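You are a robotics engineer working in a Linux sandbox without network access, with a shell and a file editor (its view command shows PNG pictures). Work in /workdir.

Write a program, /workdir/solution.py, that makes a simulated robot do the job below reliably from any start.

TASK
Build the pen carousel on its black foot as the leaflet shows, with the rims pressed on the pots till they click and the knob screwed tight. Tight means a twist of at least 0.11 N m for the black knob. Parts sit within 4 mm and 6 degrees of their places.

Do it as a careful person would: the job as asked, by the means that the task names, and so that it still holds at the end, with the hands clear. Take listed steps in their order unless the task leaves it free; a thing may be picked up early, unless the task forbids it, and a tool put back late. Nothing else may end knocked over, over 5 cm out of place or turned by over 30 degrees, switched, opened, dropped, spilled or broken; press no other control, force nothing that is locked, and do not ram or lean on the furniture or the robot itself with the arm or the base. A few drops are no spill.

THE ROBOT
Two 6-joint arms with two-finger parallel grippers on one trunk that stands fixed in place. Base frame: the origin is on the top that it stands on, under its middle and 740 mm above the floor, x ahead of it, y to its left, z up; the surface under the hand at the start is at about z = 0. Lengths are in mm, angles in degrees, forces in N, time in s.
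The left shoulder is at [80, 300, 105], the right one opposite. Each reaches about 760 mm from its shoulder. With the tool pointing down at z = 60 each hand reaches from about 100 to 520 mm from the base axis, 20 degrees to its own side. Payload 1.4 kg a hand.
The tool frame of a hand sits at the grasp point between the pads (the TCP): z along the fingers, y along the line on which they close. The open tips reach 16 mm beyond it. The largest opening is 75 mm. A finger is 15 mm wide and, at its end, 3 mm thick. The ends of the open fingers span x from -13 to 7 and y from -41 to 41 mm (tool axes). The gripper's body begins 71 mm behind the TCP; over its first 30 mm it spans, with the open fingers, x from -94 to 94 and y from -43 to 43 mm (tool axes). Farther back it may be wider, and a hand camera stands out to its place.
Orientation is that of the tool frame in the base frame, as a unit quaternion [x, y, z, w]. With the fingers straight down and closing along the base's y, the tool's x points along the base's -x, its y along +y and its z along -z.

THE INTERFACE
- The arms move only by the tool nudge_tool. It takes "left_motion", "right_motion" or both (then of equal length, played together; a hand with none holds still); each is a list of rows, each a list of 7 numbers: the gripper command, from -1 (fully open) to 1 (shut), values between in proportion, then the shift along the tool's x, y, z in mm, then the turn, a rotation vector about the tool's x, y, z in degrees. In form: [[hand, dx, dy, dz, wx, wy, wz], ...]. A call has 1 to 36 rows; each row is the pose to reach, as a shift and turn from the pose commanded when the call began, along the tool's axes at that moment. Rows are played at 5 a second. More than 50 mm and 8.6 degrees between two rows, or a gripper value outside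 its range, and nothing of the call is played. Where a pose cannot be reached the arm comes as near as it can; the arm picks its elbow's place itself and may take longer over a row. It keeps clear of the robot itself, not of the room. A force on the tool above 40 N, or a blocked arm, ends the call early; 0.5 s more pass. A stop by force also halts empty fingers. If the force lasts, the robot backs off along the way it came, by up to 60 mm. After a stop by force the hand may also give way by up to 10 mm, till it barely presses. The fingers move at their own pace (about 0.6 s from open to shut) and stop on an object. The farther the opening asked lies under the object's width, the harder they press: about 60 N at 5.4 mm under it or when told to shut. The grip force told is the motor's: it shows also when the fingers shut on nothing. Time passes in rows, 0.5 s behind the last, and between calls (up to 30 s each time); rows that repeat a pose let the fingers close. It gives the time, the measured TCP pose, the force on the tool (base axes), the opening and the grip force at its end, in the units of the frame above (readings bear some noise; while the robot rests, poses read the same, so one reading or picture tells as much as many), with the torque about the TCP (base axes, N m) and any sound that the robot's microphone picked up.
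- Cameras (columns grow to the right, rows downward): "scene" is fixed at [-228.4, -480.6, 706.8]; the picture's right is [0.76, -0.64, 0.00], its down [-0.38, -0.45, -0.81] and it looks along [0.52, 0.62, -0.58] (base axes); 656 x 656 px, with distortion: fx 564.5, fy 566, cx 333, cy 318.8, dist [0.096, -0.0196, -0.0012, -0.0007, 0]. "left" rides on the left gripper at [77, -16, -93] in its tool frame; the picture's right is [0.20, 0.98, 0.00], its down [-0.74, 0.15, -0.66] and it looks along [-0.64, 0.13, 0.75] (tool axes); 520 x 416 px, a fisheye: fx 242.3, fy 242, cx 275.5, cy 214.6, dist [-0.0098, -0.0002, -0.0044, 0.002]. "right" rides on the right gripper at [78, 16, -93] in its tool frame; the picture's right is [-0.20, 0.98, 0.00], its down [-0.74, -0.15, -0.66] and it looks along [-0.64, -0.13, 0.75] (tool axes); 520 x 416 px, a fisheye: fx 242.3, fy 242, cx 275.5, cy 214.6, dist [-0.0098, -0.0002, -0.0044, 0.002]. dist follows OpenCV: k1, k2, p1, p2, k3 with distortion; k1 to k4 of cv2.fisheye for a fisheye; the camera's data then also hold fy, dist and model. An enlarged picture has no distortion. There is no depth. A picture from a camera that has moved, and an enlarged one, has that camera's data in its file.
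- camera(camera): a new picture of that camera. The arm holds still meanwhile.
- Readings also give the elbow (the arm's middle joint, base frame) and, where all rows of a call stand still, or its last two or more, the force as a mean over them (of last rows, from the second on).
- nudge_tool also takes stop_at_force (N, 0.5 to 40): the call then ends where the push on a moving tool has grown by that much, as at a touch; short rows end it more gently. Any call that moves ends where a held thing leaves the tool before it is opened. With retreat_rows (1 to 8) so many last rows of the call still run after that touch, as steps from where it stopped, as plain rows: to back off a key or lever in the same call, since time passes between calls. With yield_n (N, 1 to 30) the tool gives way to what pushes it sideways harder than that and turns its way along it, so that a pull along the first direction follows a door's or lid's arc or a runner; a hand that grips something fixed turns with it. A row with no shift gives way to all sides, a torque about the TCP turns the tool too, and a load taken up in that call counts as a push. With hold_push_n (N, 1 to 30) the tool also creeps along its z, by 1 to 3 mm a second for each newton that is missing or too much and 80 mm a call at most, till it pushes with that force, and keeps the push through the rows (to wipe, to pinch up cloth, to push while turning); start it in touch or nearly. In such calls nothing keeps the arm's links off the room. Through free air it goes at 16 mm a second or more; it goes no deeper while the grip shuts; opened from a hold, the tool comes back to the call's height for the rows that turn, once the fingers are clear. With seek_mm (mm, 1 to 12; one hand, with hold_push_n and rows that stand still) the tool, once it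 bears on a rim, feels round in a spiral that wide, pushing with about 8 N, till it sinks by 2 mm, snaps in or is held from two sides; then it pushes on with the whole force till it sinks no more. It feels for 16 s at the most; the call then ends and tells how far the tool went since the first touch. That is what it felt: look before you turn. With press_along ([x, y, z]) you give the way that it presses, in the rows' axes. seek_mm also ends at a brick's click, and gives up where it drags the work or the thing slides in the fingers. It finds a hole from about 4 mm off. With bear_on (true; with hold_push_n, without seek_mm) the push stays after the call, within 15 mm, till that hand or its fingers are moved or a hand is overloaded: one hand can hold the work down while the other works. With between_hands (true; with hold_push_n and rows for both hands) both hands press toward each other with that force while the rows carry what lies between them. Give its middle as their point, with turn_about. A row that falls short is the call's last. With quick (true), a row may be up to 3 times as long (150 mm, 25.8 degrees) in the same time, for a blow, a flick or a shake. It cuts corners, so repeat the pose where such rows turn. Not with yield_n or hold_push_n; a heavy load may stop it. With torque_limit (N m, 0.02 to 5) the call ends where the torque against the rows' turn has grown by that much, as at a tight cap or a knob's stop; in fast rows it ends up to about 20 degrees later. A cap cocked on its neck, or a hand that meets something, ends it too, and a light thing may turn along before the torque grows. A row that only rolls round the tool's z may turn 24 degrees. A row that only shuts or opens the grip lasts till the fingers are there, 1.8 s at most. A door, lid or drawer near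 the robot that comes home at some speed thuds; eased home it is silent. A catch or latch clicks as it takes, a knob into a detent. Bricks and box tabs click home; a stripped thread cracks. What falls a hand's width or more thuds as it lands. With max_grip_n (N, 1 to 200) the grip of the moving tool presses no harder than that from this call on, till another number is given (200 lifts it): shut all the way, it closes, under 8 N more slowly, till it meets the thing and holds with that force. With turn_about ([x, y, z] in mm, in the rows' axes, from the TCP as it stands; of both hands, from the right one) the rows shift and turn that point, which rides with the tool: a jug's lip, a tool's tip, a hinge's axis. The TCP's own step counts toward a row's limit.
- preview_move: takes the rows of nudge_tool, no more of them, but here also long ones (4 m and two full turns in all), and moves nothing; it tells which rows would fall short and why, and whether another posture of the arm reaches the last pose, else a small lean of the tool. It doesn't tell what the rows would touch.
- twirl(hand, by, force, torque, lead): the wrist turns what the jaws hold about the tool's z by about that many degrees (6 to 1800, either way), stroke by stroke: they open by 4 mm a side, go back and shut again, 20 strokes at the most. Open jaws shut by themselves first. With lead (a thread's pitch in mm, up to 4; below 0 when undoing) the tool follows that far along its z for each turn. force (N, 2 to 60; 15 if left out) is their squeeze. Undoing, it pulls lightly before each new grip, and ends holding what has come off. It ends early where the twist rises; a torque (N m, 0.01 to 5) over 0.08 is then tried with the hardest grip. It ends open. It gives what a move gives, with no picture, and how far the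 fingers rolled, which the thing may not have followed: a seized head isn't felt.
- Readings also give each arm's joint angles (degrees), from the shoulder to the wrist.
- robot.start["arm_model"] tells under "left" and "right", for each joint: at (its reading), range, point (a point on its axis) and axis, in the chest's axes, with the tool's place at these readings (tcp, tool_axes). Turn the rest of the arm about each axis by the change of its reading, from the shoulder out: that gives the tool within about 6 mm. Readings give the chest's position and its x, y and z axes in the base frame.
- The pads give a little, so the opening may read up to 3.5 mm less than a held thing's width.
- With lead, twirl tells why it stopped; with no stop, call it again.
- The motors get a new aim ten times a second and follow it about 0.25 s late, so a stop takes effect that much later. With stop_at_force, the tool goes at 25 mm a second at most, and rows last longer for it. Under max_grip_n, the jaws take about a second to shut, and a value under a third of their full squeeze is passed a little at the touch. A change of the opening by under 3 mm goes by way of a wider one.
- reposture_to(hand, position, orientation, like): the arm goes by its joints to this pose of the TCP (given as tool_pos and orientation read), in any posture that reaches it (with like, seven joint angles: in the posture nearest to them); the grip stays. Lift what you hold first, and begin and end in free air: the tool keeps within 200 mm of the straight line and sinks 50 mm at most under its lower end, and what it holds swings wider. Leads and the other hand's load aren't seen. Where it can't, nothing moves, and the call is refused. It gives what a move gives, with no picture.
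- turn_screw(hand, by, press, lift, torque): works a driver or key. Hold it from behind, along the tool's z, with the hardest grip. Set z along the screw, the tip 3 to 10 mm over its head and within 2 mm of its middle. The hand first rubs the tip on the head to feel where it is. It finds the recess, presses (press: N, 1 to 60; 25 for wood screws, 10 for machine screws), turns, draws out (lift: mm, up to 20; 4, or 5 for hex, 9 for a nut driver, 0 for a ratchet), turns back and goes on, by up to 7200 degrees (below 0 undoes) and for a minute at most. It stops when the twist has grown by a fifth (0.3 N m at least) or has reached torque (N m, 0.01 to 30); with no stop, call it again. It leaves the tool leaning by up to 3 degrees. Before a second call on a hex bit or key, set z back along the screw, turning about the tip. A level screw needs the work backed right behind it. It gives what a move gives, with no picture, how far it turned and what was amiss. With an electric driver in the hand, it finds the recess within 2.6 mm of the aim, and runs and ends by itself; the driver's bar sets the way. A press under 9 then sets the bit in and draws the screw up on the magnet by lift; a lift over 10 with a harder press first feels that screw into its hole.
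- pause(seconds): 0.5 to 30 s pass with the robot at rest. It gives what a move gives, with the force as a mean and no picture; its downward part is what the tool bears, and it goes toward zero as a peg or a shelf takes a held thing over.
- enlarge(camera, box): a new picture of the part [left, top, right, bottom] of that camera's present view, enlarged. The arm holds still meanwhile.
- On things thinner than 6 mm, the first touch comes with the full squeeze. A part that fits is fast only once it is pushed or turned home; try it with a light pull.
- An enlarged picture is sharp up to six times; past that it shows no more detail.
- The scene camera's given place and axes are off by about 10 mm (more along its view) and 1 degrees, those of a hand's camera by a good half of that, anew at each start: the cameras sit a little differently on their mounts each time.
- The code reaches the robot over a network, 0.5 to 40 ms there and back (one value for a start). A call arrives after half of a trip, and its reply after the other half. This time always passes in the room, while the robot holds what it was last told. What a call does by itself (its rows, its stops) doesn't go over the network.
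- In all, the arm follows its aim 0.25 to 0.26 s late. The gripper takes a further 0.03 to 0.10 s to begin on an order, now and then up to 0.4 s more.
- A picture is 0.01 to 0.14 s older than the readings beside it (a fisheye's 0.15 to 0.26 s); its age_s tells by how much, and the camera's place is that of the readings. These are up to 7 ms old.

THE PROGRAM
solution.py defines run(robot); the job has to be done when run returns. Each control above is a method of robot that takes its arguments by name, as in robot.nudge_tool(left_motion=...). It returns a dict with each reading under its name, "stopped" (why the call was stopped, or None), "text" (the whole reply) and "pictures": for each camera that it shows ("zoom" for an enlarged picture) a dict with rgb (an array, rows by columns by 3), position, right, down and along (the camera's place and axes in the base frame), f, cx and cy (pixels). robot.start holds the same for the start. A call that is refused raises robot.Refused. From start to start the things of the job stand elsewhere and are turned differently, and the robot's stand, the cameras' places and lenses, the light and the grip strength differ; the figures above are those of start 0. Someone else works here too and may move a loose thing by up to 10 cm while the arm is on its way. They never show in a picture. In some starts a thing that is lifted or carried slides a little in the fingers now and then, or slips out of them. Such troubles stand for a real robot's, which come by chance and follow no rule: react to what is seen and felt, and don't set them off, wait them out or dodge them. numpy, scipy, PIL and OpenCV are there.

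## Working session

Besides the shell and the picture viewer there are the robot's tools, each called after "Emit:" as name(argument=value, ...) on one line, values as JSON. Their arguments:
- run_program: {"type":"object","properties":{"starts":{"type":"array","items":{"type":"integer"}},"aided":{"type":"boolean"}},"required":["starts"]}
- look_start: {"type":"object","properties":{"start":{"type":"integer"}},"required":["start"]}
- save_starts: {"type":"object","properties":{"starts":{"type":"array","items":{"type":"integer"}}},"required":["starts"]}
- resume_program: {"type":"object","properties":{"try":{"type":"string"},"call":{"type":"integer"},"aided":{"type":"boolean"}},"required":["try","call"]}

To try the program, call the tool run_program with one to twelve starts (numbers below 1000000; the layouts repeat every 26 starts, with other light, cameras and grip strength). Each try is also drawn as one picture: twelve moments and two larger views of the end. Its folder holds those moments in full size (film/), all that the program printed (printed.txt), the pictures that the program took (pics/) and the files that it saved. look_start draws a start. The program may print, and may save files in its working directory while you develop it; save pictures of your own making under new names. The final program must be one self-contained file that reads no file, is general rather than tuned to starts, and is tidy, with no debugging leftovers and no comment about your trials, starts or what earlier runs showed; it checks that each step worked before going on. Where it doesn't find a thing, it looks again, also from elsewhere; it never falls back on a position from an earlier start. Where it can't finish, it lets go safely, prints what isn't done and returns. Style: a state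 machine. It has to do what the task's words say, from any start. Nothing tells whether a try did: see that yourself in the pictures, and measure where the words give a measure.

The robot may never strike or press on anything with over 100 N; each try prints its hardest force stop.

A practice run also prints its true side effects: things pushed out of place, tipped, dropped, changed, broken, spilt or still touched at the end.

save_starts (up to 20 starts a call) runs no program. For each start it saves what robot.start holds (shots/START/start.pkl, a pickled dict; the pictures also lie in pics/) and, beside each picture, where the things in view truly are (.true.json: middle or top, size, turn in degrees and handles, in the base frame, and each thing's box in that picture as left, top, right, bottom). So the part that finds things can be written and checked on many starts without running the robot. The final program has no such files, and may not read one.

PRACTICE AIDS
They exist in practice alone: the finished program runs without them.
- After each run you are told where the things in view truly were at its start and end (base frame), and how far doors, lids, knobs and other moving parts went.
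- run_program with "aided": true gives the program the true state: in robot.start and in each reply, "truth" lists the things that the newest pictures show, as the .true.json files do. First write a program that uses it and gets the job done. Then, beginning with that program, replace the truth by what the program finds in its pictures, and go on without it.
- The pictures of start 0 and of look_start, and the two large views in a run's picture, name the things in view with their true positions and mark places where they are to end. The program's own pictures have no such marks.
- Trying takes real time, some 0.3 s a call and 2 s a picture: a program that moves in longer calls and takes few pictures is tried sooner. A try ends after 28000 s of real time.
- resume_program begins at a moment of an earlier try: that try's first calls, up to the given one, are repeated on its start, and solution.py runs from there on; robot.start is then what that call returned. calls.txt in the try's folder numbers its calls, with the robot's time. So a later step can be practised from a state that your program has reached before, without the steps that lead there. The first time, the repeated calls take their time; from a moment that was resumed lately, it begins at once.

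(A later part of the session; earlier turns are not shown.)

```bash
cd /workdir && cat src/10_geometry.py src/20_shapes.py src/30_robot_model.py
```

```text
"""Builds the pen carousel on its foot, in the order of the leaflet.

Every part is a solid of revolution. Its outline is fitted to the pictures, and one Kalman filter
turns these fits into the poses of the parts and the errors of the arms and cameras. A state
machine (Builder) fetches each part, lines it up by eye, sets it in place and checks the result.
Lengths are in mm and angles in degrees; poses are 4 x 4 matrices.
"""
import enum
import functools
import itertools
import math
from dataclasses import dataclass, replace

import cv2
import numpy as np
from scipy.sparse.csgraph import dijkstra
from scipy.spatial import ConvexHull
from scipy.spatial.distance import cdist
from scipy.spatial.transform import Rotation

# ---------------------------------------------------------------------------------------------
# Poses
# ---------------------------------------------------------------------------------------------

RAD = math.pi / 180
UP = np.array([0.0, 0.0, 1.0])
norm = np.linalg.norm


def rot_x(angle):
    c, s = math.cos(angle * RAD), math.sin(angle * RAD)
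    return np.array([[1, 0, 0], [0, c, -s], [0, s, c]])


def rot_y(angle):
    c, s = math.cos(angle * RAD), math.sin(angle * RAD)
    return np.array([[c, 0, s], [0, 1, 0], [-s, 0, c]])


def rot_z(angle):
    c, s = math.cos(angle * RAD), math.sin(angle * RAD)
    return np.array([[c, -s, 0], [s, c, 0], [0, 0, 1]])


def make_pose(position=(0, 0, 0), rotation=None):
    pose = np.eye(4)
    pose[:3, 3] = position
    if rotation is not None:
        pose[:3, :3] = rotation
    return pose


def inverse(pose):
    return make_pose(-pose[:3, :3].T @ pose[:3, 3], pose[:3, :3].T)


def transform(pose, points):
    return np.asarray(points, float) @ pose[:3, :3].T + pose[:3, 3]


def shifted(pose, shift):
    return make_pose(pose[:3, 3] + shift, pose[:3, :3])


def twist_pose(twist):
    """The pose of a twist: a shift and a rotation vector."""
    return make_pose(twist[:3], cv2.Rodrigues(twist[3:] * RAD)[0])


def pose_twist(pose):
    return np.r_[pose[:3, 3], Rotation.from_matrix(pose[:3, :3]).as_rotvec(degrees=True)]


def wrap(angle, period=360):
    return (angle + period / 2) % period - period / 2


def heading(vector):
    return math.atan2(vector[1], vector[0]) / RAD


def lean(pose):
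    """The angle between a pose's z axis and the vertical."""
    return math.acos(min(1.0, max(-1.0, pose[2, 2]))) / RAD


def lies(pose):
    return 45 < lean(pose) < 135


def unit(vectors):
    return vectors / (norm(vectors, axis=-1, keepdims=True) + 1e-12)


# ---------------------------------------------------------------------------------------------
# The Kalman filter
# ---------------------------------------------------------------------------------------------

class Frame:
    """A pose, and how it moves (as a twist in its own axes) with the filter's unknowns."""

    def __init__(self, pose, slope=None):
        self.pose = pose
        self.slope = np.zeros((6, Belief.SIZE)) if slope is None else slope

    @staticmethod
    def carry(slope, pose):
        back, (x, y, z) = pose[:3, :3].T, pose[:3, 3] * RAD
        lever = np.array([[0, z, -y], [-z, 0, x], [y, -x, 0]])
        return np.vstack([back @ (slope[:3] + lever @ slope[3:]), back @ slope[3:]])

    @staticmethod
    def doubt(sigma, pose):
        """The covariance of a frame's twist, from sigmas that hold in axes in which it has this pose."""
        root = Frame.carry(np.eye(6) * sigma, pose)
        return root @ root.T

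    def __matmul__(self, other):
        return Frame(self.pose @ other.pose, self.carry(self.slope, other.pose) + other.slope)

    def inverse(self):
        back = inverse(self.pose)
        return Frame(back, -self.carry(self.slope, back))


class Belief:
    """Mean and covariance of all unknowns, handed out in slots of six."""

    SIZE = 174

    def __init__(self):
        self.mean = np.zeros(self.SIZE)
        self.cov = np.zeros((self.SIZE, self.SIZE))
        self.used = 0

    def slot(self, sigma=0.0, mean=0.0):
        slot = slice(self.used, self.used + 6)
        self.used += 6
        self.reset(slot, sigma)
        self.mean[slot] = mean
        return slot

    def reset(self, slot, sigma, keep=0.0):
        """Forgets a slot, all but the share `keep`."""
        self.mean[slot] *= keep
        self.cov[slot] *= keep
        self.cov[:, slot] *= keep
        self.loosen(slot, np.multiply(sigma, math.sqrt(1 - keep ** 2)))

    def loosen(self, slot, sigma, pose=np.eye(4)):
        self.cov[slot, slot] += Frame.doubt(sigma, pose)

    def frame(self, slot):
        frame = Frame(twist_pose(self.mean[slot]))
        frame.slope[:, slot] = np.eye(6)
        frame.slope[:3, slot.start:slot.start + 3] = frame.pose[:3, :3].T
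        return frame

    def spread(self, frame):
        return frame.slope @ self.cov @ frame.slope.T

    def update(self, frame, information, pull):
        """Takes in a measurement of a frame's twist, given in information form."""
        cross = self.cov @ frame.slope.T
        gain = cross @ np.linalg.inv(np.eye(6) + information @ frame.slope @ cross)
        self.mean += gain @ pull
        self.cov -= gain @ information @ cross.T
        self.cov = (self.cov + self.cov.T) / 2


# ---------------------------------------------------------------------------------------------
# The shapes of the parts
# ---------------------------------------------------------------------------------------------

class Solid:
    """A solid of revolution about a vertical axis through `at`.

    profile: its section as (radius, height) corners; circles: the sharp edges (radius, height);
    walls: the faces that show as straight outlines (radius, height, radius, height).
    """

    CELLS = 4

    def __init__(self, profile, circles, walls=(), at=(0, 0), coloured=True):
        self.profile = np.array(profile, float)
        self.circles, self.walls, self.coloured = circles, walls, coloured
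        self.at = np.array([*at, 0.0])
        self.radius, self.top = self.profile.max(0)
        middle = int(self.radius * self.CELLS) + 12
        grid = np.zeros((int(self.top * self.CELLS) + 12, 2 * middle), np.uint8)
        for side in (1, -1):
            corners = self.profile * [side * self.CELLS, self.CELLS] + [middle, 4]
            cv2.fillPoly(grid, [np.round(corners * 16).astype(np.int32)], 1, shift=4)
        self.inside = cv2.erode(grid, np.ones((3, 3), np.uint8))[:, middle:] > 0

    def hides(self, points, eye):
        """Which of the points it hides from the eye."""
        start = points - self.at
        length = norm(eye - points, axis=1)
        ray = (eye - points) / length[:, None]
        a = (ray[:, :2] ** 2).sum(1) + 1e-9
        b = (start[:, :2] * ray[:, :2]).sum(1)
        root = np.sqrt(np.maximum(b * b - a * ((start[:, :2] ** 2).sum(1) - self.radius ** 2), 0))
        ends = (np.array([[0], [self.top]]) - start[:, 2]) / (ray[:, 2] + 1e-12)
        enter = np.maximum(np.maximum((-b - root) / a, ends.min(0)), 1.0)
        leave = np.minimum(np.minimum((-b + root) / a, ends.max(0)), length)
        hidden = leave > enter
        if hidden.any():
            steps = np.linspace(enter[hidden], leave[hidden], 48, axis=1)
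            way = (start[hidden, None] + steps[..., None] * ray[hidden, None]) * self.CELLS
            rows = np.round(way[..., 2] + 4).astype(int)
            columns = np.round(np.hypot(way[..., 0], way[..., 1])).astype(int)
            hidden[hidden] = self.inside[rows, columns].any(1)
        return hidden

    def curves(self, eye, spacing):
        """Points and tangents of each circle and of each wall's two outlines."""
        for radius, height in self.circles:
            count = int(np.clip(2 * math.pi * radius / spacing, 10, 100))
            angle = np.linspace(0, 2 * math.pi, count, endpoint=False)
            c, s, zero = np.cos(angle), np.sin(angle), np.zeros(count)
            yield self.at + np.stack([radius * c, radius * s, height + zero], 1), np.stack([-s, c, zero], 1)
        eye = eye - self.at
        distance = math.hypot(eye[0], eye[1]) + 1e-9
        for r0, z0, r1, z1 in self.walls:
            flare = (r1 - r0) / (z1 - z0)
            cosine = (r0 + flare * (eye[2] - z0)) / distance
            count = int(np.clip((z1 - z0) * distance / norm(eye - z1 * UP) / spacing, 1, 50))
            rise = (z1 - z0) * (np.arange(count if abs(cosine) < 1 else 0) + 0.5)[:, None] / count
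            points, tangents = [], []
            for side in (1, -1):
                out = rot_z(heading(eye) + side * math.acos(min(1, max(-1, cosine))) / RAD)[:, 0]
                points.append(self.at + r0 * out + z0 * UP + rise * (UP + flare * out))
                tangents.append(np.ones_like(rise) * (UP + flare * out))
            yield np.vstack(points), np.vstack(tangents)

    def skin(self, spacing):
        """Points spread evenly over its surface, each followed by its normal."""
        rows = []
        for a, b in zip(self.profile, np.roll(self.profile, -1, 0)):
            index = np.arange(round(math.pi * (a[0] + b[0]) * norm(b - a) / spacing ** 2))[:, None]
            corner, along = a + (0.15 + 0.7 * (index + 0.5) / max(len(index), 1)) * (b - a), unit(b - a)
            out = np.hstack([np.cos(2.4 * index), np.sin(2.4 * index), 0 * index])
            rows.append(np.hstack([self.at + corner[:, :1] * out + corner[:, 1:] * UP, along[1] * out - along[0] * UP]))
        return np.vstack(rows)


@dataclass
class Outline:
    """Points on a thing's visible edges, in its own axes, with the curve that each belongs to."""

    points: np.ndarray
    tangents: np.ndarray
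    outward: np.ndarray
    curve: np.ndarray

    def only(self, chosen):
        return Outline(self.points[chosen], self.tangents[chosen], self.outward[chosen], self.curve[chosen])


class Kind:
    """A kind of part. It is gripped `grip_height` over its bottom, where it is `width` wide."""

    def __init__(self, name, colour, solids, width=0.0, grip_height=0.0, squeeze=15):
        self.name, self.colour, self.solids = name, colour, solids
        self.width, self.grip_height, self.squeeze = width, grip_height, squeeze
        self.radius, self.opening = solids[0].radius, width + 16
        self.height = max(solid.top for solid in solids)
        self.middle = solids[0].top / 2 * UP
        spacing = math.sqrt(self.radius * (self.radius + solids[0].top)) / 5
        self.skin, self.normals = np.hsplit(np.vstack([solid.skin(spacing) for solid in solids if solid.coloured]), 2)

    def hides(self, points, eye):
        return np.any([solid.hides(points, eye) for solid in self.solids], 0)

    def columns(self, pose):
        """Upright cylinders (x, y, radius, top) that cover it at a pose."""
        for solid in self.solids:
            low, high = transform(pose, [solid.at, solid.at + solid.top * UP])
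            top = max(low[2], high[2]) + solid.radius * math.sin(lean(pose) * RAD)
            for x, y, _ in np.linspace(high, low, int(norm((high - low)[:2]) / 8 + 1.8)):
                yield x, y, solid.radius, top

    def attitudes(self, last_seen):
        """Rotations from which to search for it. One that was lost may be upside down or, unless it is flat, lie."""
        if self is TURNTABLE:
            return [np.eye(3), rot_z(60)]
        if last_seen is None or self is FOOT:
            return [np.eye(3)]
        lying = [rot_z(yaw) @ rot_y(90) for yaw in range(0, 180 if self in TUBES else 360, 45)]
        return [np.eye(3)] + [rot_x(180)] * (self not in TUBES) + lying * int(self.height > self.radius or lies(last_seen))

    def at_rest(self, place, rotation):
        """Its pose on the table at a place, after it has settled from a rotation."""
        axis = rotation[:, 2]
        if abs(axis[2]) < 0.7:
            rotation, height = rot_z(heading(axis)) @ rot_y(90), self.radius
        else:
            rotation, height = rot_z(heading(rotation[:, 0])), self.middle[2]
            rotation = rotation @ rot_x(180 * (axis[2] < 0 and self not in TUBES))
        return make_pose([*place[:2], height] - rotation @ self.middle, rotation)

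    def doubt(self, pose, sigma):
        """The covariance of its twist, from sigmas in the table's axes; spin about its own axis doesn't count."""
        counts = np.r_[np.ones(5), self is TURNTABLE]
        return Frame.doubt(sigma, shifted(pose, -transform(pose, self.middle))) * np.outer(counts, counts)

    def facing(self, eye):
        """The points of its surface that face the eye squarely enough to show their colour."""
        points = self.skin[(unit(eye - self.skin) * self.normals).sum(1) > 0.5]
        return points[~self.hides(points, eye)]

    def outline(self, eye, spacing):
        curves = [(points, tangents, unit((points - solid.at) * [1, 1, 0]))
                  for solid in self.solids for points, tangents in solid.curves(eye, spacing)]
        number = np.repeat(np.arange(len(curves)), [len(curve[0]) for curve in curves])
        outline = Outline(*(np.vstack(column) for column in zip(*curves)), number)
        return outline.only(~self.hides(outline.points, eye))


BORE = 5.35
POST_TOP = 168.0
FOOT_TOP = 16.0
DISC_TOP = 6.0
SOCKET_TOP = 18.0
DISH_FLOOR = 4.0
KNOB_SEAT = 159.5
RIM_DEPTH = 8.0
SOCKETS = [rot_z(angle) @ [55.0, 0, 0] for angle in (90, 210, 330)]


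def tube(radius, height, base=0.0):
    return Solid([(BORE, 0), (radius, 0), (radius, height), (BORE + 1.2, height), (BORE, height - 1.2)],
                 [(radius - 0.1, height - 0.2), (radius - 0.1, base + 0.2), (BORE, height - 1.2)],
                 [(radius, base, radius, height)])


def socket(at):
    return Solid([(25.5, 0), (29, 0), (29, SOCKET_TOP), (25.5, SOCKET_TOP)],
                 [(29, SOCKET_TOP), (25.5, SOCKET_TOP), (29, DISC_TOP)], [(29, DISC_TOP, 29, SOCKET_TOP)], at[:2])


FOOT = Kind("foot", "black", [
    Solid([(0, 0), (60, 0), (60, 14), (58, 15.4), (0, 15.4)], [(60, 0), (59.2, 15.5)], [(60, 0, 60, 13)]),
    Solid([(0, 0), (5, 0), (5, 157), (3, 159), (3, POST_TOP), (0, POST_TOP)], [],
          [(5, 30, 5, 157), (3, 159, 3, 167)], coloured=False)])
POST_BLUR = Kind("post and its surroundings", "silver", [Solid([(0, 70), (7, 70), (7, 170), (0, 170)], [])])
RING = Kind("blue ring", "blue", [tube(17, 12)], 34, 12)
TURNTABLE = Kind("turntable", "wood", [
    Solid([(0, 0), (87, 0), (87, DISC_TOP), (0, DISC_TOP)], [(87, 0), (87, DISC_TOP)]),
    tube(12, 38, DISC_TOP), *map(socket, SOCKETS)], 24, 28, squeeze=40)
POT = Kind("pot", "beige", [
    Solid([(0, 0), (23.5, 0), (26, 85), (24.5, 85), (22, 2), (0, 2)],
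          [(26, 85), (24.5, 85), (23.5, 0)], [(23.5, 0, 26, 85)])], 52, 76)
RIM = Kind("rim", "black", [
    Solid([(26, 0), (29.2, 0), (28, 12), (23.2, 12), (23.2, RIM_DEPTH), (26, RIM_DEPTH)],
          [(28, 11.9), (23.2, 12), (29, 0), (26.1, 0)], [(29.2, 0, 28, 12)])], 58, 12)
SLEEVE = Kind("sleeve", "silver", [tube(10.5, 62)], 21, 56)
DISH = Kind("dish", "red", [
    Solid([(BORE, 0), (22, 0), (26, 3), (26, 15), (23.5, 15), (23.5, DISH_FLOOR), (BORE, DISH_FLOOR)],
          [(26, 15), (23.5, 15), (26, 3), (BORE, 0)], [(26, 3, 26, 15)])], 52, 13)
COLLAR = Kind("collar", "brass", [tube(9.5, 26)], 19, 21)
KNOB = Kind("knob", "black", [
    Solid([(0, 0), (9, 0), (9, 6), (14.4, 8.6), (15, 22), (13, 26), (0, 26)], [(13.1, 25.8), (14.4, 8.6), (9, 0)],
          [(9, 0, 9, 6), (14.6, 8.6, 15, 22), (15, 22, 13, 26)])], 30, 17)
TUBES = (RING, SLEEVE, COLLAR)


# ---------------------------------------------------------------------------------------------
# The shape of the robot
# ---------------------------------------------------------------------------------------------

JOINT_LOW = np.array([-148.0, -88, 26, -88, 2, -118])
JOINT_HIGH = np.array([173.0, 118, 175, 88, 178, 118])
UPPER_ARM, FOREARM, FOREARM_KINK, WRIST_LINK = 264.0, 252.24, 13.76, 74.3
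WRIST_TO_TCP = np.array([44.0, 0, 166])
PAD = np.array([-1.0, 0, 10])
FULL_OPENING = 75.0
BORNE_MASSES = np.array([[0, 0, 0, 0], [1.3, 0.9, 0.8, 0.7], [0, 0.9, 0.8, 0.7],
                         [0, 0, 0.8, 0.7], [0, 0, 0, 0.7], [0, 0, 0, 0.7]])


def arm_base(side):
    return np.array([60, 300 * side, 105.1])


def arm_chain(joints, side):
    """The tool's pose, and a point on each joint's axis with that axis, seen from the arm's base."""
    turn = rot_z(-side * joints[0])
    shoulder = 20 * turn[:, 0]
    elbow = shoulder + UPPER_ARM * (turn @ rot_y(joints[1])[:, 2])
    pitch = elbow + FOREARM * (turn @ rot_y(joints[1] + joints[2] - FOREARM_KINK)[:, 2])
    link = turn @ rot_y(joints[1] + joints[2] + joints[3])
    wrist = pitch + WRIST_LINK * link[:, 2]
    tool = link @ rot_x(-side * (joints[4] - 90)) @ rot_z(-side * joints[5])
    points = np.array([np.zeros(3), shoulder, elbow, pitch, wrist, wrist])
    axes = np.array([-side * UP, turn[:, 1], turn[:, 1], turn[:, 1], -side * link[:, 0], -side * tool[:, 2]])
    return make_pose(wrist + tool @ WRIST_TO_TCP, tool), points, axes


def arm_joints(tool, side):
    """The joint angles for a tool pose seen from the arm's base, or None if it is too far."""
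    wrist = tool[:3, 3] - tool[:3, :3] @ WRIST_TO_TCP
    bearing = heading(wrist)
    local = rot_z(-bearing) @ tool[:3, :3]
    pitch = math.atan2(local[0, 2], local[2, 2]) % (2 * math.pi)
    out = math.hypot(wrist[0], wrist[1]) - 20 - WRIST_LINK * math.sin(pitch)
    up = wrist[2] - WRIST_LINK * math.cos(pitch)
    cosine = (out ** 2 + up ** 2 - UPPER_ARM ** 2 - FOREARM ** 2) / (2 * UPPER_ARM * FOREARM)
    if abs(cosine) > 1:
        return None
    bend = math.acos(cosine)
    lift = (math.atan2(out, up) - math.atan2(FOREARM * math.sin(bend), UPPER_ARM + FOREARM * cosine)) / RAD
    elbow = bend / RAD + FOREARM_KINK
    return np.array([-side * bearing, lift, elbow, pitch / RAD - lift - elbow,
                     90 + side * math.asin(min(1.0, max(-1.0, local[1, 2]))) / RAD,
                     -side * math.atan2(local[1, 0], local[1, 1]) / RAD])


def arm_jacobian(joints, side):
    """The tool's twist, in base axes, for one degree of each joint."""
    tool, points, axes = arm_chain(joints, side)
    return np.hstack([np.cross(axes, tool[:3, 3] - points) * RAD, axes]).T


def gravity_load(joints, side):
    """About how many newton metres the arm's own weight puts on each joint."""
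    tool, points, axes = arm_chain(joints, side)
    centres = np.array([(points[1] + points[2]) / 2, (points[2] + points[3]) / 2, points[4],
                        transform(tool, [-39, 0, -86])])
    lever = BORNE_MASSES @ centres - BORNE_MASSES.sum(1)[:, None] * points
    return 0.0098 * (lever[:, 0] * axes[:, 1] - lever[:, 1] * axes[:, 0])


def hand_rotation(azimuth, tilt, roll=0.0):
    """Fingers down, the camera's side toward `azimuth`, then that side lowered by `tilt`."""
    return rot_z(azimuth) @ rot_y(tilt) @ rot_x(180 + roll)


def hand_pose(pad, azimuth, tilt):
    """The tool's pose that puts the middle of the pads at a point."""
    rotation = hand_rotation(azimuth, tilt)
    return make_pose(pad - rotation @ PAD, rotation)


def box_corners(*spans):
    return np.array(list(itertools.product(*spans)), float)


# A finger is given as (tool x, distance from its pad's face, tool z).
FINGER_CORNERS = np.array([[5.54, 2.77, 16.06], [5.64, 7.55, -11.69], [6.86, 22.27, -49.88], [4.91, 0.1, 15.96],
                           [-5.7, 0.12, 15.97], [-18.46, 0.08, 1.49], [-49.63, 2.15, -33.12]])
FINGER_EDGES = [(0, 1, 14), (1, 2, 24), (3, 0, 3), (3, 4, 6), (4, 5, 10), (5, 6, 14)]
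FINGER_HULLS = [ConvexHull(np.vstack(layers)).equations for layers in (
    [box_corners((-6, 5.5), (0, 3), (16,)), box_corners((-31, 5.7), (0, 7.6), (-12,))],
    [box_corners((-31, 5.7), (0, 7.6), (-12,)), box_corners((-68, 7), (2, 23), (-50, -62))])]
PALM_HULL = ConvexHull(box_corners((-98, 9), (-62, 62), (-90, -59))).equations


def finger_outline(opening):
    """The edges of the open fingers that stand out against the background for the hand's camera."""
    points, tangents = [], []
    for side in (1, -1):
        corners = (FINGER_CORNERS + [0, opening / 2, 0]) * [1, side, 1]
        for a, b, count in FINGER_EDGES:
            points.append(np.linspace(corners[a], corners[b], count + 4)[2:-2])
            tangents.append(np.tile(unit(corners[b] - corners[a]), (count, 1)))
    curve = np.repeat(np.arange(len(points)), [len(edge) for edge in points])
    points = np.vstack(points)
    return Outline(points, np.vstack(tangents), unit(points * [0, 1, 0]), curve)


def hull_hides(planes, points, eye, margin):
    start = points @ planes[:, :3].T + planes[:, 3] - margin
    end = planes[:, :3] @ eye + planes[:, 3] - margin
    crossing = start / (start - end + 1e-12)
    enter = np.where(end < start, crossing, 0).max(1)
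    leave = np.where(end > start, crossing, 1).min(1)
    return np.maximum(enter, 0) < np.minimum(leave, 1)


def gripper_hides(points, eye, opening, margin):
    """Which points the gripper hides from the eye, all in the tool's axes."""
    hidden = hull_hides(PALM_HULL, points, eye, margin)
    for side, planes in itertools.product((1, -1), FINGER_HULLS):
        mirror, pad = np.array([1, side, 1]), np.array([0, opening / 2, 0])
        hidden |= hull_hides(planes, points * mirror - pad, eye * mirror - pad, margin)
    return hidden


def finger_balls():
    balls = []
    for z in (14.5, 9, 3, -4, -12, -21, -31, -42, -54):
        radius = np.interp(z, (-50, -12, 16), (11.5, 3.8, 1.5))
        back = np.interp(z, (-54, -35, 16), (-97, -53, -6))
        count = math.ceil((6 - back) / (5 + radius))
        balls += [(x, radius, z, radius) for x in np.linspace(back + radius, 6 - radius, count)]
    return np.array(balls)


FINGER_BALLS = finger_balls()
PALM_BALLS = np.array([(x, y, -75, 15) for x in np.linspace(-84, -5, 6) for y in np.linspace(-30, 30, 5)]
                      + [(-44, 0, z, 31) for z in (-100, -122, -144, -166)] + [(-80, 0, -98, 22)])


@functools.lru_cache
def hand_balls(opening, side):
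    """Balls (x, y, z, radius) that cover the fingers, then the palm and camera, in the tool's axes."""
    finger = FINGER_BALLS + [0, opening / 2, 0, 0]
    stalk = np.linspace((-12, 0, -123, 8), (75, -15 * side, -105, 8), 9)
    return np.vstack([finger, finger * [1, -1, 1, 1], PALM_BALLS, stalk, [(87, -17 * side, -102, 20)]])


def ball_gaps(points, balls):
    return (cdist(points, balls[:, :3]) - balls[:, 3]).min(1)


def plate_gaps(points):
    """How far points lie from the room that the robot keeps free round the plates that its arms stand on."""
    return norm(np.maximum(abs(np.abs(points) - arm_base(1) * [1, 1, 0]) - [44, 113, 56], 0), axis=-1)


def own_gap(joints, side, opening):
    """The room that the hand has toward its own arm's base and upper arm, and toward the plates."""
    tool, points, _ = arm_chain(joints, side)
    hand = hand_balls(opening, side)
    centres = transform(tool, hand[:, :3])
    arm = np.vstack([np.linspace((0, 0, -70, 54), (0, 0, 0, 54), 3), np.linspace((*points[1], 50), (*points[2], 45), 9)])
    gaps = plate_gaps(centres + arm_base(side)) - hand[:, 3]
    return min((ball_gaps(centres, arm) - hand[:, 3]).min(), gaps.min())


def link_balls(points, axes, side):
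    """Balls that cover the arm from its shoulder to its wrist."""
    motor = 60 * side * axes[4]
    heel = points[2] + 60 * Rotation.from_rotvec((FOREARM_KINK - 90) * RAD * axes[2]).apply(unit(points[3] - points[2]))
    centres = np.vstack([np.linspace(points[1], points[2], 8), np.linspace(heel, points[3], 8),
                         (points[3] + points[4] + motor) / 2, points[4] + motor])
    return np.c_[centres, [40] * 7 + [54, 57, 45, 38, 36, 34, 34, 34, 40, 38, 38]]
```

```bash
cd /workdir && cat src/40_vision.py
```

```text
# ---------------------------------------------------------------------------------------------
# Pictures
# ---------------------------------------------------------------------------------------------

def ramp(value, zero, one):
    return np.clip((value - zero) / (one - zero), 0, 1)


def sample(image, pixels):
    pixels = pixels.astype(np.float32)
    return cv2.remap(image, pixels[..., 0], pixels[..., 1], cv2.INTER_LINEAR)


class Lens:
    """Where points, given in the camera's axes, show in its picture."""

    def __init__(self, picture):
        self.focal = np.array([picture["f"], picture.get("fy", picture["f"])])
        self.centre = np.array([picture["cx"], picture["cy"]])
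        self.dist, self.fisheye = picture.get("dist"), picture.get("model") == "fisheye"
        self.size = np.array(picture["rgb"].shape[1::-1])

    def project(self, points):
        x, y, z, k = points[..., 0], points[..., 1], points[..., 2], self.dist
        if self.fisheye:
            radius = np.hypot(x, y) + 1e-9
            angle = np.arctan2(radius, z)
            t = angle * angle
            scale = angle * (1 + t * (k[0] + t * (k[1] + t * (k[2] + t * k[3])))) / radius
            u, v = x * scale, y * scale
        else:
            u, v = x / np.maximum(z, 1), y / np.maximum(z, 1)
            if self.dist is not None:
                t = np.minimum(u * u + v * v, 1.5)
                scale = 1 + t * (k[0] + t * (k[1] + t * k[4]))
                u, v = (u * scale + 2 * k[2] * u * v + k[3] * (t + 2 * u * u),
                        v * scale + 2 * k[3] * u * v + k[2] * (t + 2 * v * v))
        return np.stack([u, v], -1) * self.focal + self.centre

    def shows(self, points, border=4):
        pixels = self.project(points)
        ahead = points[..., 2] > 0.48 * norm(points, axis=-1)
        return ahead & (pixels > border).all(-1) & (pixels < self.size - 1 - border).all(-1)


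def picture_pose(picture):
    left, _, right = np.linalg.svd(np.c_[picture["right"], picture["down"], picture["along"]])
    return make_pose(picture["position"], left @ right)


def colour_cast(picture):
    """The colour that grey has in a wide picture, most of which is grey table and wall."""
    pixels = cv2.blur(picture["rgb"].astype(np.float32), (5, 5))[::3, ::3].reshape(-1, 3)
    pixels = pixels[pixels.sum(1) >= np.percentile(pixels.sum(1), 45)] + 1
    tints = pixels / pixels.mean(1, keepdims=True)
    cast = np.median(tints, 0)
    for width in (0.04, 0.03, 0.02, 0.02):
        cast = np.average(tints, 0, np.exp(-((tints - cast) ** 2).sum(1) / width ** 2) + 1e-12)
    return cast.astype(np.float32)


@dataclass
class Match:
    """A fitted outline: its twist from the expected pose, what that tells, and how well it fits."""

    twist: np.ndarray
    information: np.ndarray
    pull: np.ndarray
    support: float
    surprise: float
    colour: float = 1.0

    @property
    def quality(self):
        return self.support * min(1.0, self.colour / 0.8)

    @property
    def merit(self):
        return self.quality - 0.012 * self.surprise


class View:
    """One picture, with the means to fit an outline to it."""

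    def __init__(self, picture, camera):
        self.camera, self.lens = camera, Lens(picture)
        self.image = picture["rgb"].astype(np.float32) / camera.cast
        self.image *= 140 / max(float(np.percentile(self.image[::4, ::4].max(2), 80)), 30.0)
        self.cache = {}
        self.gradient = self._gradient(cv2.GaussianBlur(self.image, (0, 0), 0.7 if self.lens.fisheye else 0.9))
        self.faint = max(1.5, 2.2 * float(np.percentile(norm(self.gradient[::4, ::4], axis=2), 40)))

    @staticmethod
    def _gradient(image):
        return np.dstack([cv2.Sobel(image, -1, 1, 0), cv2.Sobel(image, -1, 0, 1)]) / 8

    def _shrunk(self, level):
        if level not in self.cache:
            self.cache[level] = (cv2.pyrDown(self._shrunk(level - 1)) if level
                                 else cv2.GaussianBlur(self.image, (0, 0), 0.7))
        return self.cache[level]

    def edge_map(self, level):
        """The direction of the edges, as the cosine and sine of twice its angle; small where there are none."""
        if ("edges", level) not in self.cache:
            gx, gy = np.split(self._gradient(self._shrunk(level)), 2, axis=2)
            xx, yy, xy = (gx * gx).sum(2), (gy * gy).sum(2), (gx * gy).sum(2)
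            strongest = cv2.dilate(xx + yy, np.ones((3, 3), np.uint8))
            directions = np.dstack([xx - yy, 2 * xy]) / (strongest + 40)[..., None]
            self.cache["edges", level] = cv2.GaussianBlur(directions, (0, 0), 0.8)
        return self.cache["edges", level]

    def colour_map(self, colour, level=0):
        """How well each pixel agrees with a colour, from 0 to 1."""
        if (colour, level) not in self.cache:
            red, green, blue = cv2.split(self._shrunk(level))
            light = (red + green + blue) / 3
            warm, yellow = (red - green) / (light + 6), (green - blue) / (light + 6)
            tint = np.hypot(red - green, green - blue) / (light + 25)
            factors = {
                "blue": lambda: ramp(yellow, -0.15, -0.3) * ramp(warm, -0.05, -0.15),
                "red": lambda: ramp(warm - yellow, 0.3, 0.6) * ramp(warm, 0.3, 0.5),
                "brass": lambda: ramp(yellow, 0.3, 0.48) * ramp(warm, 0.05, 0.14),
                "wood": lambda: ramp(warm, 0.14, 0.22) * ramp(yellow, 0.12, 0.2) * ramp(yellow, 0.7, 0.55),
                "beige": lambda: ramp(yellow, 0.05, 0.11) * ramp(yellow, 0.5, 0.38) * ramp(warm, 0.28, 0.19),
                "black": lambda: ramp(light, 75, 50) * ramp(tint, 0.3, 0.18),
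                "silver": lambda: ramp(light, 15, 35) * ramp(tint, 0.35, 0.15),
            }
            self.cache[colour, level] = factors[colour]()
        return self.cache[colour, level]

    def _trace(self, pose, outline):
        """The outline's pixels and its normals there."""
        pixels = self.lens.project(transform(pose, outline.points))
        along = unit(self.lens.project(transform(pose, outline.points + 0.05 * outline.tangents)) - pixels)
        return pixels, along[:, ::-1] * [-1, 1]

    def _flow(self, pose, points):
        """How each point's pixel moves with the twist of the pose: points by 2 by 6."""
        local = transform(pose, points)
        pixels = self.lens.project(local)
        shift = np.stack([(self.lens.project(local + 0.05 * axis) - pixels) / 0.05 for axis in pose[:3, :3].T], 2)
        return np.concatenate([shift, np.cross(points[:, None], shift) * RAD], 2)

    def guesses(self, pose, spread, outline, skin=None, colour=None, count=2):
        """Searches three sigmas round a pose. Gives the best twists with their scores, and the step in pixels."""
        outline = outline.only(np.unique(np.linspace(0, len(outline.points) - 1, 110).astype(int)))
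        pixels, normals = self._trace(pose, outline)
        root = np.linalg.cholesky(spread + 1e-8 * np.eye(6))
        _, sizes, modes = np.linalg.svd(self._flow(pose, outline.points).reshape(-1, 6) @ root, full_matrices=False)
        reach = 3.2 * sizes / math.sqrt(len(pixels))
        step = max(1.4, float(np.sqrt(np.linalg.eigvalsh(np.cov(pixels.T))[0])) / 14)
        while np.prod(2 * np.round(reach / step) + 1) > 5000:
            step *= 1.1
        axes = [np.arange(-round(r / step), round(r / step) + 1) for r in reach]
        nodes = np.stack(np.meshgrid(*axes), -1).reshape(-1, 6)
        sigmas = nodes * step * 3.2 / np.maximum(reach, 1e-9)
        near = norm(np.maximum(abs(nodes) - 0.5, 0) * step / np.maximum(reach, 1e-9), axis=1) < 1.15
        nodes, twists = nodes[near], sigmas[near] @ modes @ root.T
        turns = pose[:3, :3] @ Rotation.from_rotvec(twists[:, 3:], degrees=True).as_matrix()
        places = transform(pose, twists[:, :3])[:, None]
        level = max(0, round(math.log2(step / 1.4)))

        def gather(image, points):
            return sample(image, self.lens.project(points @ turns.transpose(0, 2, 1) + places) / 2 ** level)

        doubled = np.stack([normals[:, 0] ** 2 - normals[:, 1] ** 2, 2 * normals[:, 0] * normals[:, 1]], 1)
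        scores = (gather(self.edge_map(level), outline.points) * doubled).sum(2).mean(1)
        if colour:
            scores *= gather(self.colour_map(colour, level), skin[::len(skin) // 40 + 1]).mean(1)
        found = []
        while len(found) < count and scores.max() > 0.08:
            best = scores.argmax()
            found.append((twists[best], float(scores[best])))
            scores[norm(nodes - nodes[best], axis=1) < 2.9] = 0
        return found, step

    def _edges(self, pixels, normals, reach):
        """The distance along each normal to the likeliest edge, and whether there is one."""
        offsets = np.arange(-math.ceil(reach) - 1, math.ceil(reach) + 2)
        where = pixels[:, None] + offsets[:, None] * normals[:, None]
        if "gradient" not in self.cache:
            self.cache["gradient"] = [np.ascontiguousarray(half) for half in np.split(self.gradient, 2, axis=2)]
        gx, gy = (sample(half, where) for half in self.cache["gradient"])
        nx, ny = normals.T[:, :, None, None]
        across, along = norm(gx * nx + gy * ny, axis=2), norm(gx * ny - gy * nx, axis=2)[:, 1:-1]
        before, here, after = across[:, :-2], across[:, 1:-1], across[:, 2:]
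        peak = (here >= before) & (here > after) & (here > self.faint) & (here > 1.6 * along)
        exact = offsets[1:-1] + np.where(peak, 0.5 * (before - after) / np.minimum(before - 2 * here + after, -1e-6), 0)
        merit = peak * np.sqrt(here) * np.exp(-(exact / reach) ** 2)
        best = np.arange(len(pixels)), merit.argmax(1)
        return exact[best], peak[best]

    def fit(self, pose, spread, outline_at, twist, reach):
        """Pulls an outline onto the picture's edges, starting from a twist.

        Each curve may look a little wider or higher than its model, and the whole a little larger.
        """
        prior = np.linalg.inv(spread + 1e-6 * np.eye(6))
        outline = outline_at(pose @ twist_pose(twist))
        if len(outline.points) < 14:
            return None
        pixel = float(np.median(norm(transform(pose, outline.points), axis=1))) / self.lens.focal[0]
        noise = 0.45 + 0.07 / pixel
        curves, member = np.unique(outline.curve, return_inverse=True)
        member = np.eye(len(curves))[member]
        slack = np.r_[[0.08 + 0.2 * pixel] * len(curves), [0.15 + 0.1 * pixel] * len(curves), 0.3, 0.3, 0.6]
        for width in np.geomspace(max(reach, 3 * noise), 3 * noise, 4):
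            now = pose @ twist_pose(twist)
            pixels, normals = self._trace(now, outline)
            gap, found = self._edges(pixels, normals, width)
            slope = (self._flow(now, outline.points) * normals[..., None]).sum(1)
            wider = (slope[:, :3] * outline.outward).sum(1)
            larger = ((pixels - pixels.mean(0)) * normals).sum(1) / norm(pixels.std(0))
            slope = np.hstack([slope[:, :3] @ twist_pose(twist)[:3, :3].T, slope[:, 3:],
                               member * wider[:, None], member * slope[:, 2:3], normals, larger[:, None]])
            goal, miss = gap + slope[:, :6] @ twist, gap
            for scale in (1.0, 0.7, 0.5, 0.5):
                weight = found / (1 + (miss / (scale * width)) ** 2) ** 2 / (width / 3) ** 2
                matrix, vector = slope.T @ (slope * weight[:, None]), slope.T @ (weight * goal)
                matrix[6:, 6:] += np.diag(slack ** -2.0)
                others = np.linalg.solve(matrix[6:, 6:], np.c_[matrix[6:, :6], vector[6:]])
                information = matrix[:6, :6] - matrix[:6, 6:] @ others[:, :6]
                pull = vector[:6] - matrix[:6, 6:] @ others[:, 6]
                twist = np.linalg.solve(information + prior, pull)
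                extra = others[:, 6] - others[:, :6] @ twist
                miss = goal - slope @ np.r_[twist, extra]
        support = float(np.mean(found & (abs(miss) < 1.7 * noise)))
        strain = float(((extra / slack) ** 2).sum())
        return Match(twist, information, pull, support * float(ramp(strain, 200, 25)), float(twist @ prior @ twist))
```

```bash
cd /workdir && cat src/50_world.py
```

```text
# ---------------------------------------------------------------------------------------------
# What is where
# ---------------------------------------------------------------------------------------------

class Thing:
    """A part. Its pose is kept relative to what carries it: a hand, another part or (None) the table."""

    def __init__(self, kind, belief):
        self.kind, self.belief, self.slot = kind, belief, belief.slot()
        self.carrier = self.offset = self.last_seen = None
        self.built_in = self.seen_closely = False
        self.seen_from = []

    @property
    def known(self):
        return self.offset is not None

    @property
    def confirmed(self):
        """Whether it has been seen in a close-up and from two sides, which a picture of it would not pass."""
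        return self.seen_closely and min(side @ self.seen_from[0] for side in self.seen_from) < math.cos(15 * RAD)

    @property
    def held(self):
        return isinstance(self.carrier, Arm)

    def put(self, offset, sigma, carrier=None):
        self.offset, self.carrier = offset, carrier
        self.belief.reset(self.slot, sigma)

    def lay(self, place, rotation, distance, settle=0.0):
        """Puts it at rest on the table, within about a distance of a place."""
        pose = self.kind.at_rest(place, rotation)
        settle = max(settle, 2.0 if lies(pose) else 0.15)
        self.put(pose, 0)
        self.belief.cov[self.slot, self.slot] = self.kind.doubt(pose, [distance, distance, settle, settle, settle, 5])

    def lose(self):
        self.last_seen = make_pose(self.middle, self.pose[:3, :3])
        self.forget()

    def forget(self):
        self.carrier = self.offset = None
        self.built_in = self.seen_closely = False
        self.seen_from = []

    def loosen(self, sigma):
        self.belief.loosen(self.slot, sigma)

    def may_have_moved(self, distance):
        """Allows for a nudge on the table; a part that has fallen may also have settled."""
        settle = distance * (self.last_seen is not None)
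        sigma = [distance, distance, settle / 2, settle, settle, distance]
        self.belief.cov[self.slot, self.slot] += self.kind.doubt(self.pose, sigma)

    def may_have_slid(self, amount=1.0):
        """Allows for sliding between the pads, and for turning about the line that joins them."""
        self.offset = self.offset @ twist_pose(self.belief.mean[self.slot])
        self.belief.mean[self.slot] = 0
        self.belief.loosen(self.slot, amount * np.array([2, 0.2, 2, 0.6, 4, 0.6]), shifted(self.offset, -PAD))
        self.loosen([0, 0, 0, 0, 0, 3 * amount * (self.kind is TURNTABLE)])

    def frame(self):
        own = Frame(self.offset) @ self.belief.frame(self.slot)
        return self.carrier.frame() @ own if self.carrier else own

    @property
    def pose(self):
        own = self.offset @ twist_pose(self.belief.mean[self.slot])
        return self.carrier.pose @ own if self.carrier else own

    @property
    def position(self):
        return self.pose[:3, 3]

    @property
    def middle(self):
        return transform(self.pose, self.kind.middle)

    def corners(self):
        span = (-self.kind.radius, self.kind.radius)
        return transform(self.pose, box_corners(span, span, (0, self.kind.height)) * [0.8, 0.8, 1])


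class Camera:
    """A camera, fixed in the room or riding on an arm."""

    def __init__(self, robot, name, belief, arm=None):
        picture = robot.start["pictures"].get(name) or robot.camera(camera=name)["pictures"][name]
        self.robot, self.name, self.belief, self.arm = robot, name, belief, arm
        self.lens, self.cast = Lens(picture), colour_cast(picture)
        self.mount = inverse(arm.read_pose()) @ picture_pose(picture) if arm else picture_pose(picture)
        self.slot = belief.slot([4.5, 4.5, 8, 0.4, 0.4, 0.4] if arm else [8, 8, 15, 0.7, 0.7, 0.7])

    def on_mount(self):
        return Frame(self.mount) @ self.belief.frame(self.slot)

    def frame(self):
        return self.arm.frame() @ self.on_mount() if self.arm else self.on_mount()

    def wide(self):
        return View(self.robot.camera(camera=self.name)["pictures"][self.name], self)

    def enlarged(self, middle, size):
        size = int(np.clip(size, self.lens.size.max() / 6, self.lens.size.min()))
        left, top = (int(v) for v in np.clip(middle - size / 2, 0, self.lens.size - size))
        reply = self.robot.enlarge(camera=self.name, box=[left, top, left + size, top + size])
        return View(reply["pictures"]["zoom"], self)

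    def close_up(self, points, margin=8):
        """An enlarged picture that shows these points, and at least 90 mm of the scene."""
        points = transform(inverse(self.frame().pose), points)
        pixels = np.clip(self.lens.project(points), 0, self.lens.size)
        least = 90 * self.lens.focal[0] / norm(points.mean(0))
        return self.enlarged((pixels.min(0) + pixels.max(0)) / 2, max(np.ptp(pixels, axis=0).max() + 2 * margin, least))


class World:
    """The arms, cameras and parts, and how pictures correct what is believed of them."""

    GOOD_FIT, CLEAR_FIT = 0.5, 0.7

    def __init__(self, robot):
        self.belief = Belief()
        self.heard = ""
        self.failed_grasps = []
        self.arms = []
        self.arms += [Arm(robot, name, self) for name in ("left", "right")]
        self.scene = Camera(robot, "scene", self.belief)
        self.cameras = [self.scene] + [arm.camera for arm in self.arms]
        kinds = [FOOT, RING, TURNTABLE, POT, POT, POT, RIM, RIM, RIM, SLEEVE, DISH, COLLAR, KNOB]
        self.things = [Thing(kind, self.belief) for kind in kinds]
        self.foot, self.turntable = self.all(FOOT)[0], self.all(TURNTABLE)[0]
        self.posts, self.ground, self.fence = [], None, None
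        self.sides = np.array([-425.0, 425.0])
        self.draw_fence()

    def other(self, arm):
        return self.arms[arm is self.arms[0]]

    def draw_fence(self):
        """Notes where there is sure to be no wall: over the ground that the robot and the parts take up."""
        def ring(columns):
            return [(x + radius * math.cos(angle), y + radius * math.sin(angle))
                    for x, y, radius, _ in columns for angle in np.arange(8) * math.pi / 4]

        for thing in self.known():
            if thing.confirmed and not self.foot.built_in:
                self.sides = np.sort([*self.sides, thing.position[1] - 95, thing.position[1] + 95])[[0, -1]]
            if thing.confirmed and not thing.carrier:
                self.posts += ring(thing.kind.columns(thing.pose))
        stands = ring((x, arm.base[1], 60, 0) for arm in self.arms for x in (60, 260))
        self.ground = ConvexHull(self.posts or stands).equations
        self.fence = ConvexHull(self.posts + stands).equations
        for arm in self.arms:
            arm.choose_home()

    def all(self, kind):
        return [thing for thing in self.things if thing.kind is kind]

    def known(self):
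        return [thing for thing in self.things if thing.known]

    def standing(self):
        """The loose parts that stand upright."""
        return [thing for thing in self.known() if not thing.built_in and not thing.held and lean(thing.pose) < 45]

    def layout(self):
        """The pose of each part that is known and not in a hand."""
        return {thing: thing.pose for thing in self.known() if not thing.held}

    def screen(self, camera, but=None):
        """A function that tells which points the arms and the known parts hide from a camera."""
        eye = camera.frame().pose[:3, 3]
        parts = [(kind, inverse(thing.pose), transform(thing.pose, UP * kind.height / 2))
                 for thing in self.known() if thing is not but
                 for kind in [thing.kind] + [POST_BLUR] * (thing is self.foot)]
        hands = [(inverse(arm.pose), arm.opening, 0.7 if arm is camera.arm else 2.0) for arm in self.arms]
        balls = np.vstack([arm.shadow_balls(with_camera=arm is not camera.arm) for arm in self.arms] + [MAST_BALLS])

        def passes_within(points, centres, radii):
            ray = points - eye
            share = np.clip((centres - eye) @ ray.T / (ray ** 2).sum(1), 0, 1)
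            return norm(eye + share[..., None] * ray - centres[:, None], axis=2) < radii[:, None]

        def hidden(points):
            result = passes_within(points, balls[:, :3], balls[:, 3]).any(0)
            for back, opening, margin in hands:
                result |= gripper_hides(transform(back, points), transform(back, eye), opening, margin)
            for kind, back, middle in parts:
                if passes_within(points, middle[None], np.hypot([kind.radius], kind.height / 2)).any():
                    result |= kind.hides(transform(back, points), transform(back, eye))
            return result

        return hidden

    def match(self, view, kind, pose, spread, hidden, least=0.3, guesses=2, promise=0.0, tinged=False, trust=0.0):
        """Looks for a part near a pose, given in the camera's axes.

        A `tinged` one mirrors another's colour, and `trust` makes up for colour that is lost in glare.
        Gives the share of its outline that would show there, and the best fit or None.
        """
        camera = view.camera.frame().pose
        pixel = norm(transform(pose, UP * kind.height / 2)) / view.lens.focal[0]

        def showing(at, points):
            chosen = view.lens.shows(transform(at, points))
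            if chosen.any():
                chosen[chosen] = ~hidden(transform(camera @ at, points[chosen]))
            return chosen

        def whole_outline(at):
            return kind.outline(inverse(at)[:3, 3], max(2.5 * pixel, kind.radius / 16))

        def outline_at(at):
            outline = whole_outline(at)
            return outline.only(showing(at, outline.points))

        def skin_at(at):
            skin = kind.facing(inverse(at)[:3, 3])
            return skin[showing(at, skin)]

        if kind.radius < 4 * pixel or not view.lens.shows(transform(pose, [0 * UP, kind.height * UP]), -200).any():
            return 0.0, None
        outline = whole_outline(pose)
        chosen = showing(pose, outline.points)
        seen = float(chosen.mean())
        if seen < least or chosen.sum() < 14:
            return 0.0, None
        skin = skin_at(pose)
        colour = kind.colour if len(skin) > 5 and not tinged else None
        found, step = view.guesses(pose, spread, outline.only(chosen), skin, colour, guesses)
        starts = [(twist, 1.6 * step) for twist, score in found if score > max(promise, 0.7 * found[0][1])]
        if not promise and not (step < 2 and any(not twist.any() for twist, _ in starts)):
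            starts.append((np.zeros(6), min(1.6 * step, 3 + 0.7 / pixel)))
        matches = list(filter(None, (view.fit(pose, spread, outline_at, *start) for start in starts)))
        for match in matches:
            at = pose @ twist_pose(match.twist)
            pixels = view.lens.project(transform(at, skin_at(at)))
            if len(pixels) > 5:
                match.colour = float(sample(view.colour_map(kind.colour), pixels[None]).mean()) + trust
        return seen, max(matches, key=lambda match: match.merit, default=None)

    def track(self, view, thing):
        """Measures a known part in a picture: True if it is there, False if not, None if it doesn't show."""
        camera = view.camera.frame()
        frame = camera.inverse() @ thing.frame()
        spread = 1.5 * self.belief.spread(frame) + np.diag([0.3, 0.3, 0.3, 0.2, 0.2, 0.0]) ** 2
        tinged = thing.kind is COLLAR and any(dish.built_in and norm(dish.position - thing.position) < 40
                                              for dish in self.all(DISH))
        seen, match = self.match(view, thing.kind, frame.pose, spread, self.screen(view.camera, thing),
                                 tinged=tinged, trust=0.6 * (tinged or thing.confirmed))
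        found = match is not None and match.quality > self.GOOD_FIT and match.surprise < 25
        if match and match.quality > self.CLEAR_FIT and not found and not thing.carrier:
            thing.may_have_moved(3)
            found = True
        trace("track", self, view, thing, frame, seen, match, found)
        if found:
            self.belief.update(frame, match.information, match.pull)
            thing.seen_from.append(unit(camera.pose[:3, 3] - thing.position))
            thing.seen_closely |= view.lens.dist is None
            return True
        return False if seen > 0.55 else None

    def track_all(self, view, but=None):
        """Measures every known part, those first that cannot be mistaken for another."""
        order = [TURNTABLE, DISH, RING, FOOT, COLLAR, POT, RIM, KNOB, SLEEVE]
        things = sorted(self.known(), key=lambda thing: order.index(thing.kind))
        return {thing: self.track(view, thing) for thing in things if thing is not but}

    def exposure(self, camera, thing):
        """The share of a part's outline that a camera can see."""
        eye = camera.frame().pose
        points = transform(thing.pose, thing.kind.outline(transform(inverse(thing.pose), eye[:3, 3]), 5).points)
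        return float(np.mean(camera.lens.shows(transform(inverse(eye), points)) & ~self.screen(camera, thing)(points)))

    def close_ups(self, thing):
        """Close-ups of a part by each camera that can see it, the best placed first."""
        for exposure, _, camera in sorted(((self.exposure(c, thing), c.name, c) for c in self.cameras), reverse=True):
            if exposure > 0.3:
                yield camera.close_up(thing.corners(), 15)

    def close_looks(self, thing):
        for view in self.close_ups(thing):
            found = self.track(view, thing)
            if found is False and not thing.carrier:
                thing.may_have_moved(4)
                found = self.track(view, thing)
            yield found

    def turned_over(self, thing):
        """Whether a part that was lost once turns out to be the other way up; if so, that is noted."""
        kind, lead = thing.kind, 0.0
        if thing.last_seen is None or kind in (*TUBES, FOOT, TURNTABLE):
            return False
        over = make_pose(2 * kind.middle, rot_x(180))
        for view in self.close_ups(thing):
            pose, hidden = inverse(view.camera.frame().pose) @ thing.pose, self.screen(view.camera, thing)
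            for sign, turn in ((1, np.eye(4)), (-1, over)):
                _, match = self.match(view, kind, pose @ turn, kind.doubt(thing.pose @ turn, [3, 3, 2, 2, 2, 2]), hidden)
                lead += sign * (match.support + 0.015 * (thing.pose @ turn)[2, 2] if match else 0)
                trace("flip", kind.name, view.camera.name, sign, round(lean(thing.pose @ turn)), match and int(100 * match.support))
        if lead < 0:
            thing.lay(thing.middle, (thing.pose @ over)[:3, :3], 3)
        return lead < 0

    def inspect(self, thing):
        """Takes close-ups of a part until one shows it. Answers like track."""
        answer = None
        for result in self.close_looks(thing):
            if result:
                return True
            answer = answer if result is None else False
        return answer

    def find_fingers(self, arm):
        """Measures where the camera sits on the hand by the outline of the open fingers."""
        outline = finger_outline(arm.opening)
        view = arm.camera.close_up(transform(arm.pose, outline.points), margin=20)
        frame = arm.camera.on_mount().inverse()

        def outline_at(at):
            return outline.only(view.lens.shows(transform(at, outline.points)))

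        for width in (1, 2, 4):
            spread = width * self.belief.spread(frame) + 0.01 * np.eye(6)
            starts, step = view.guesses(frame.pose, spread, outline, count=6)
            matches = [view.fit(frame.pose, spread, outline_at, twist, 1.6 * step) for twist, _ in starts]
            match = max(filter(None, matches), key=lambda match: match.support, default=None)
            trace("fingers", arm, match)
            if match and match.support > 0.8:
                self.belief.update(frame, match.information, match.pull)
                return True
        return False

    def candidates(self, view, thing, spots):
        """Where a picture may show a missing part near these spots: (quality, pose in the camera's axes)."""
        camera, kind, fallen = view.camera.frame().pose, thing.kind, thing.last_seen is not None
        back, hidden = inverse(camera), self.screen(view.camera)
        middles = transform(back, spots + kind.middle)
        pixels, scales = view.lens.project(middles), view.lens.focal[0] / norm(middles, axis=1)
        telltale = view.colour_map("black" if kind is SLEEVE else kind.colour)
        least = 25 * (not fallen) if kind is SLEEVE else 0.45 * kind.radius ** 2
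        found = []
        for index in np.flatnonzero(view.lens.shows(middles, -20)):
            reach = (SPOT_STEP * 0.7 + kind.radius) * scales[index]
            (left, top), (right, bottom) = np.maximum([pixels[index] - reach, pixels[index] + reach], 0).astype(int)
            if telltale[top:bottom, left:right].sum() < least * scales[index] ** 2:
                continue
            for rotation in kind.attitudes(thing.last_seen):
                pose = kind.at_rest(spots[index], rotation)
                spread = kind.doubt(pose, [SPOT_STEP / 4.6, SPOT_STEP / 4.6, 0.5, 0.5, 0.5, 10])
                _, match = self.match(view, kind, back @ pose, spread, lambda points: np.zeros(len(points), bool), promise=0.2)
                if match is None or match.quality < 0.25:
                    continue
                pose = pose @ twist_pose(match.twist)
                ray = transform(inverse(pose), camera[:3, 3]) * 0.02
                spread = kind.doubt(pose, [1.5, 1.5, 0.5, 1 + 5 * fallen, 1 + 5 * fallen, 3])
                spread[:3, :3] += np.outer(ray, ray)
                seen, match = self.match(view, kind, back @ pose, spread, hidden, least=0.4, guesses=1)
                if match and match.quality * (0.75 + 0.25 * seen) > self.GOOD_FIT:
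                    found.append((match.quality * (0.75 + 0.25 * seen), back @ pose @ twist_pose(match.twist)))
        return found

    def adopt(self, thing, view, pose):
        """Takes a candidate, with its pose in the camera's axes, for a missing part. Tells whether it holds up."""
        camera, kind, fallen = view.camera.frame(), thing.kind, thing.last_seen is not None
        eye, middle = camera.pose[:3, 3], transform(camera.pose @ pose, kind.middle)
        rotation = (camera.pose @ pose)[:3, :3]
        height = transform(kind.at_rest(middle, rotation), kind.middle)[2]
        place = eye + (middle - eye) * (eye[2] - height) / max(eye[2] - middle[2], 1)
        for settle in (0, 7) if fallen else (0,):
            thing.lay(place, rotation, 20, settle)
            frame = camera.inverse() @ thing.frame() @ Frame(make_pose(kind.middle))
            ray = np.r_[unit(inverse(frame.pose)[:3, 3]), 0, 0, 0]
            self.belief.update(frame, (np.diag([1, 1, 1, 0, 0, 0]) - np.outer(ray, ray)) / 2, np.zeros(6))
            if self.track(view, thing):
                return True
        return False


SPOT_STEP = 50.0
MAST_BALLS = np.array([(0, 0, z, 24) for z in range(60, 900, 25)] + [(0, 0, 25, 50)], float)
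```

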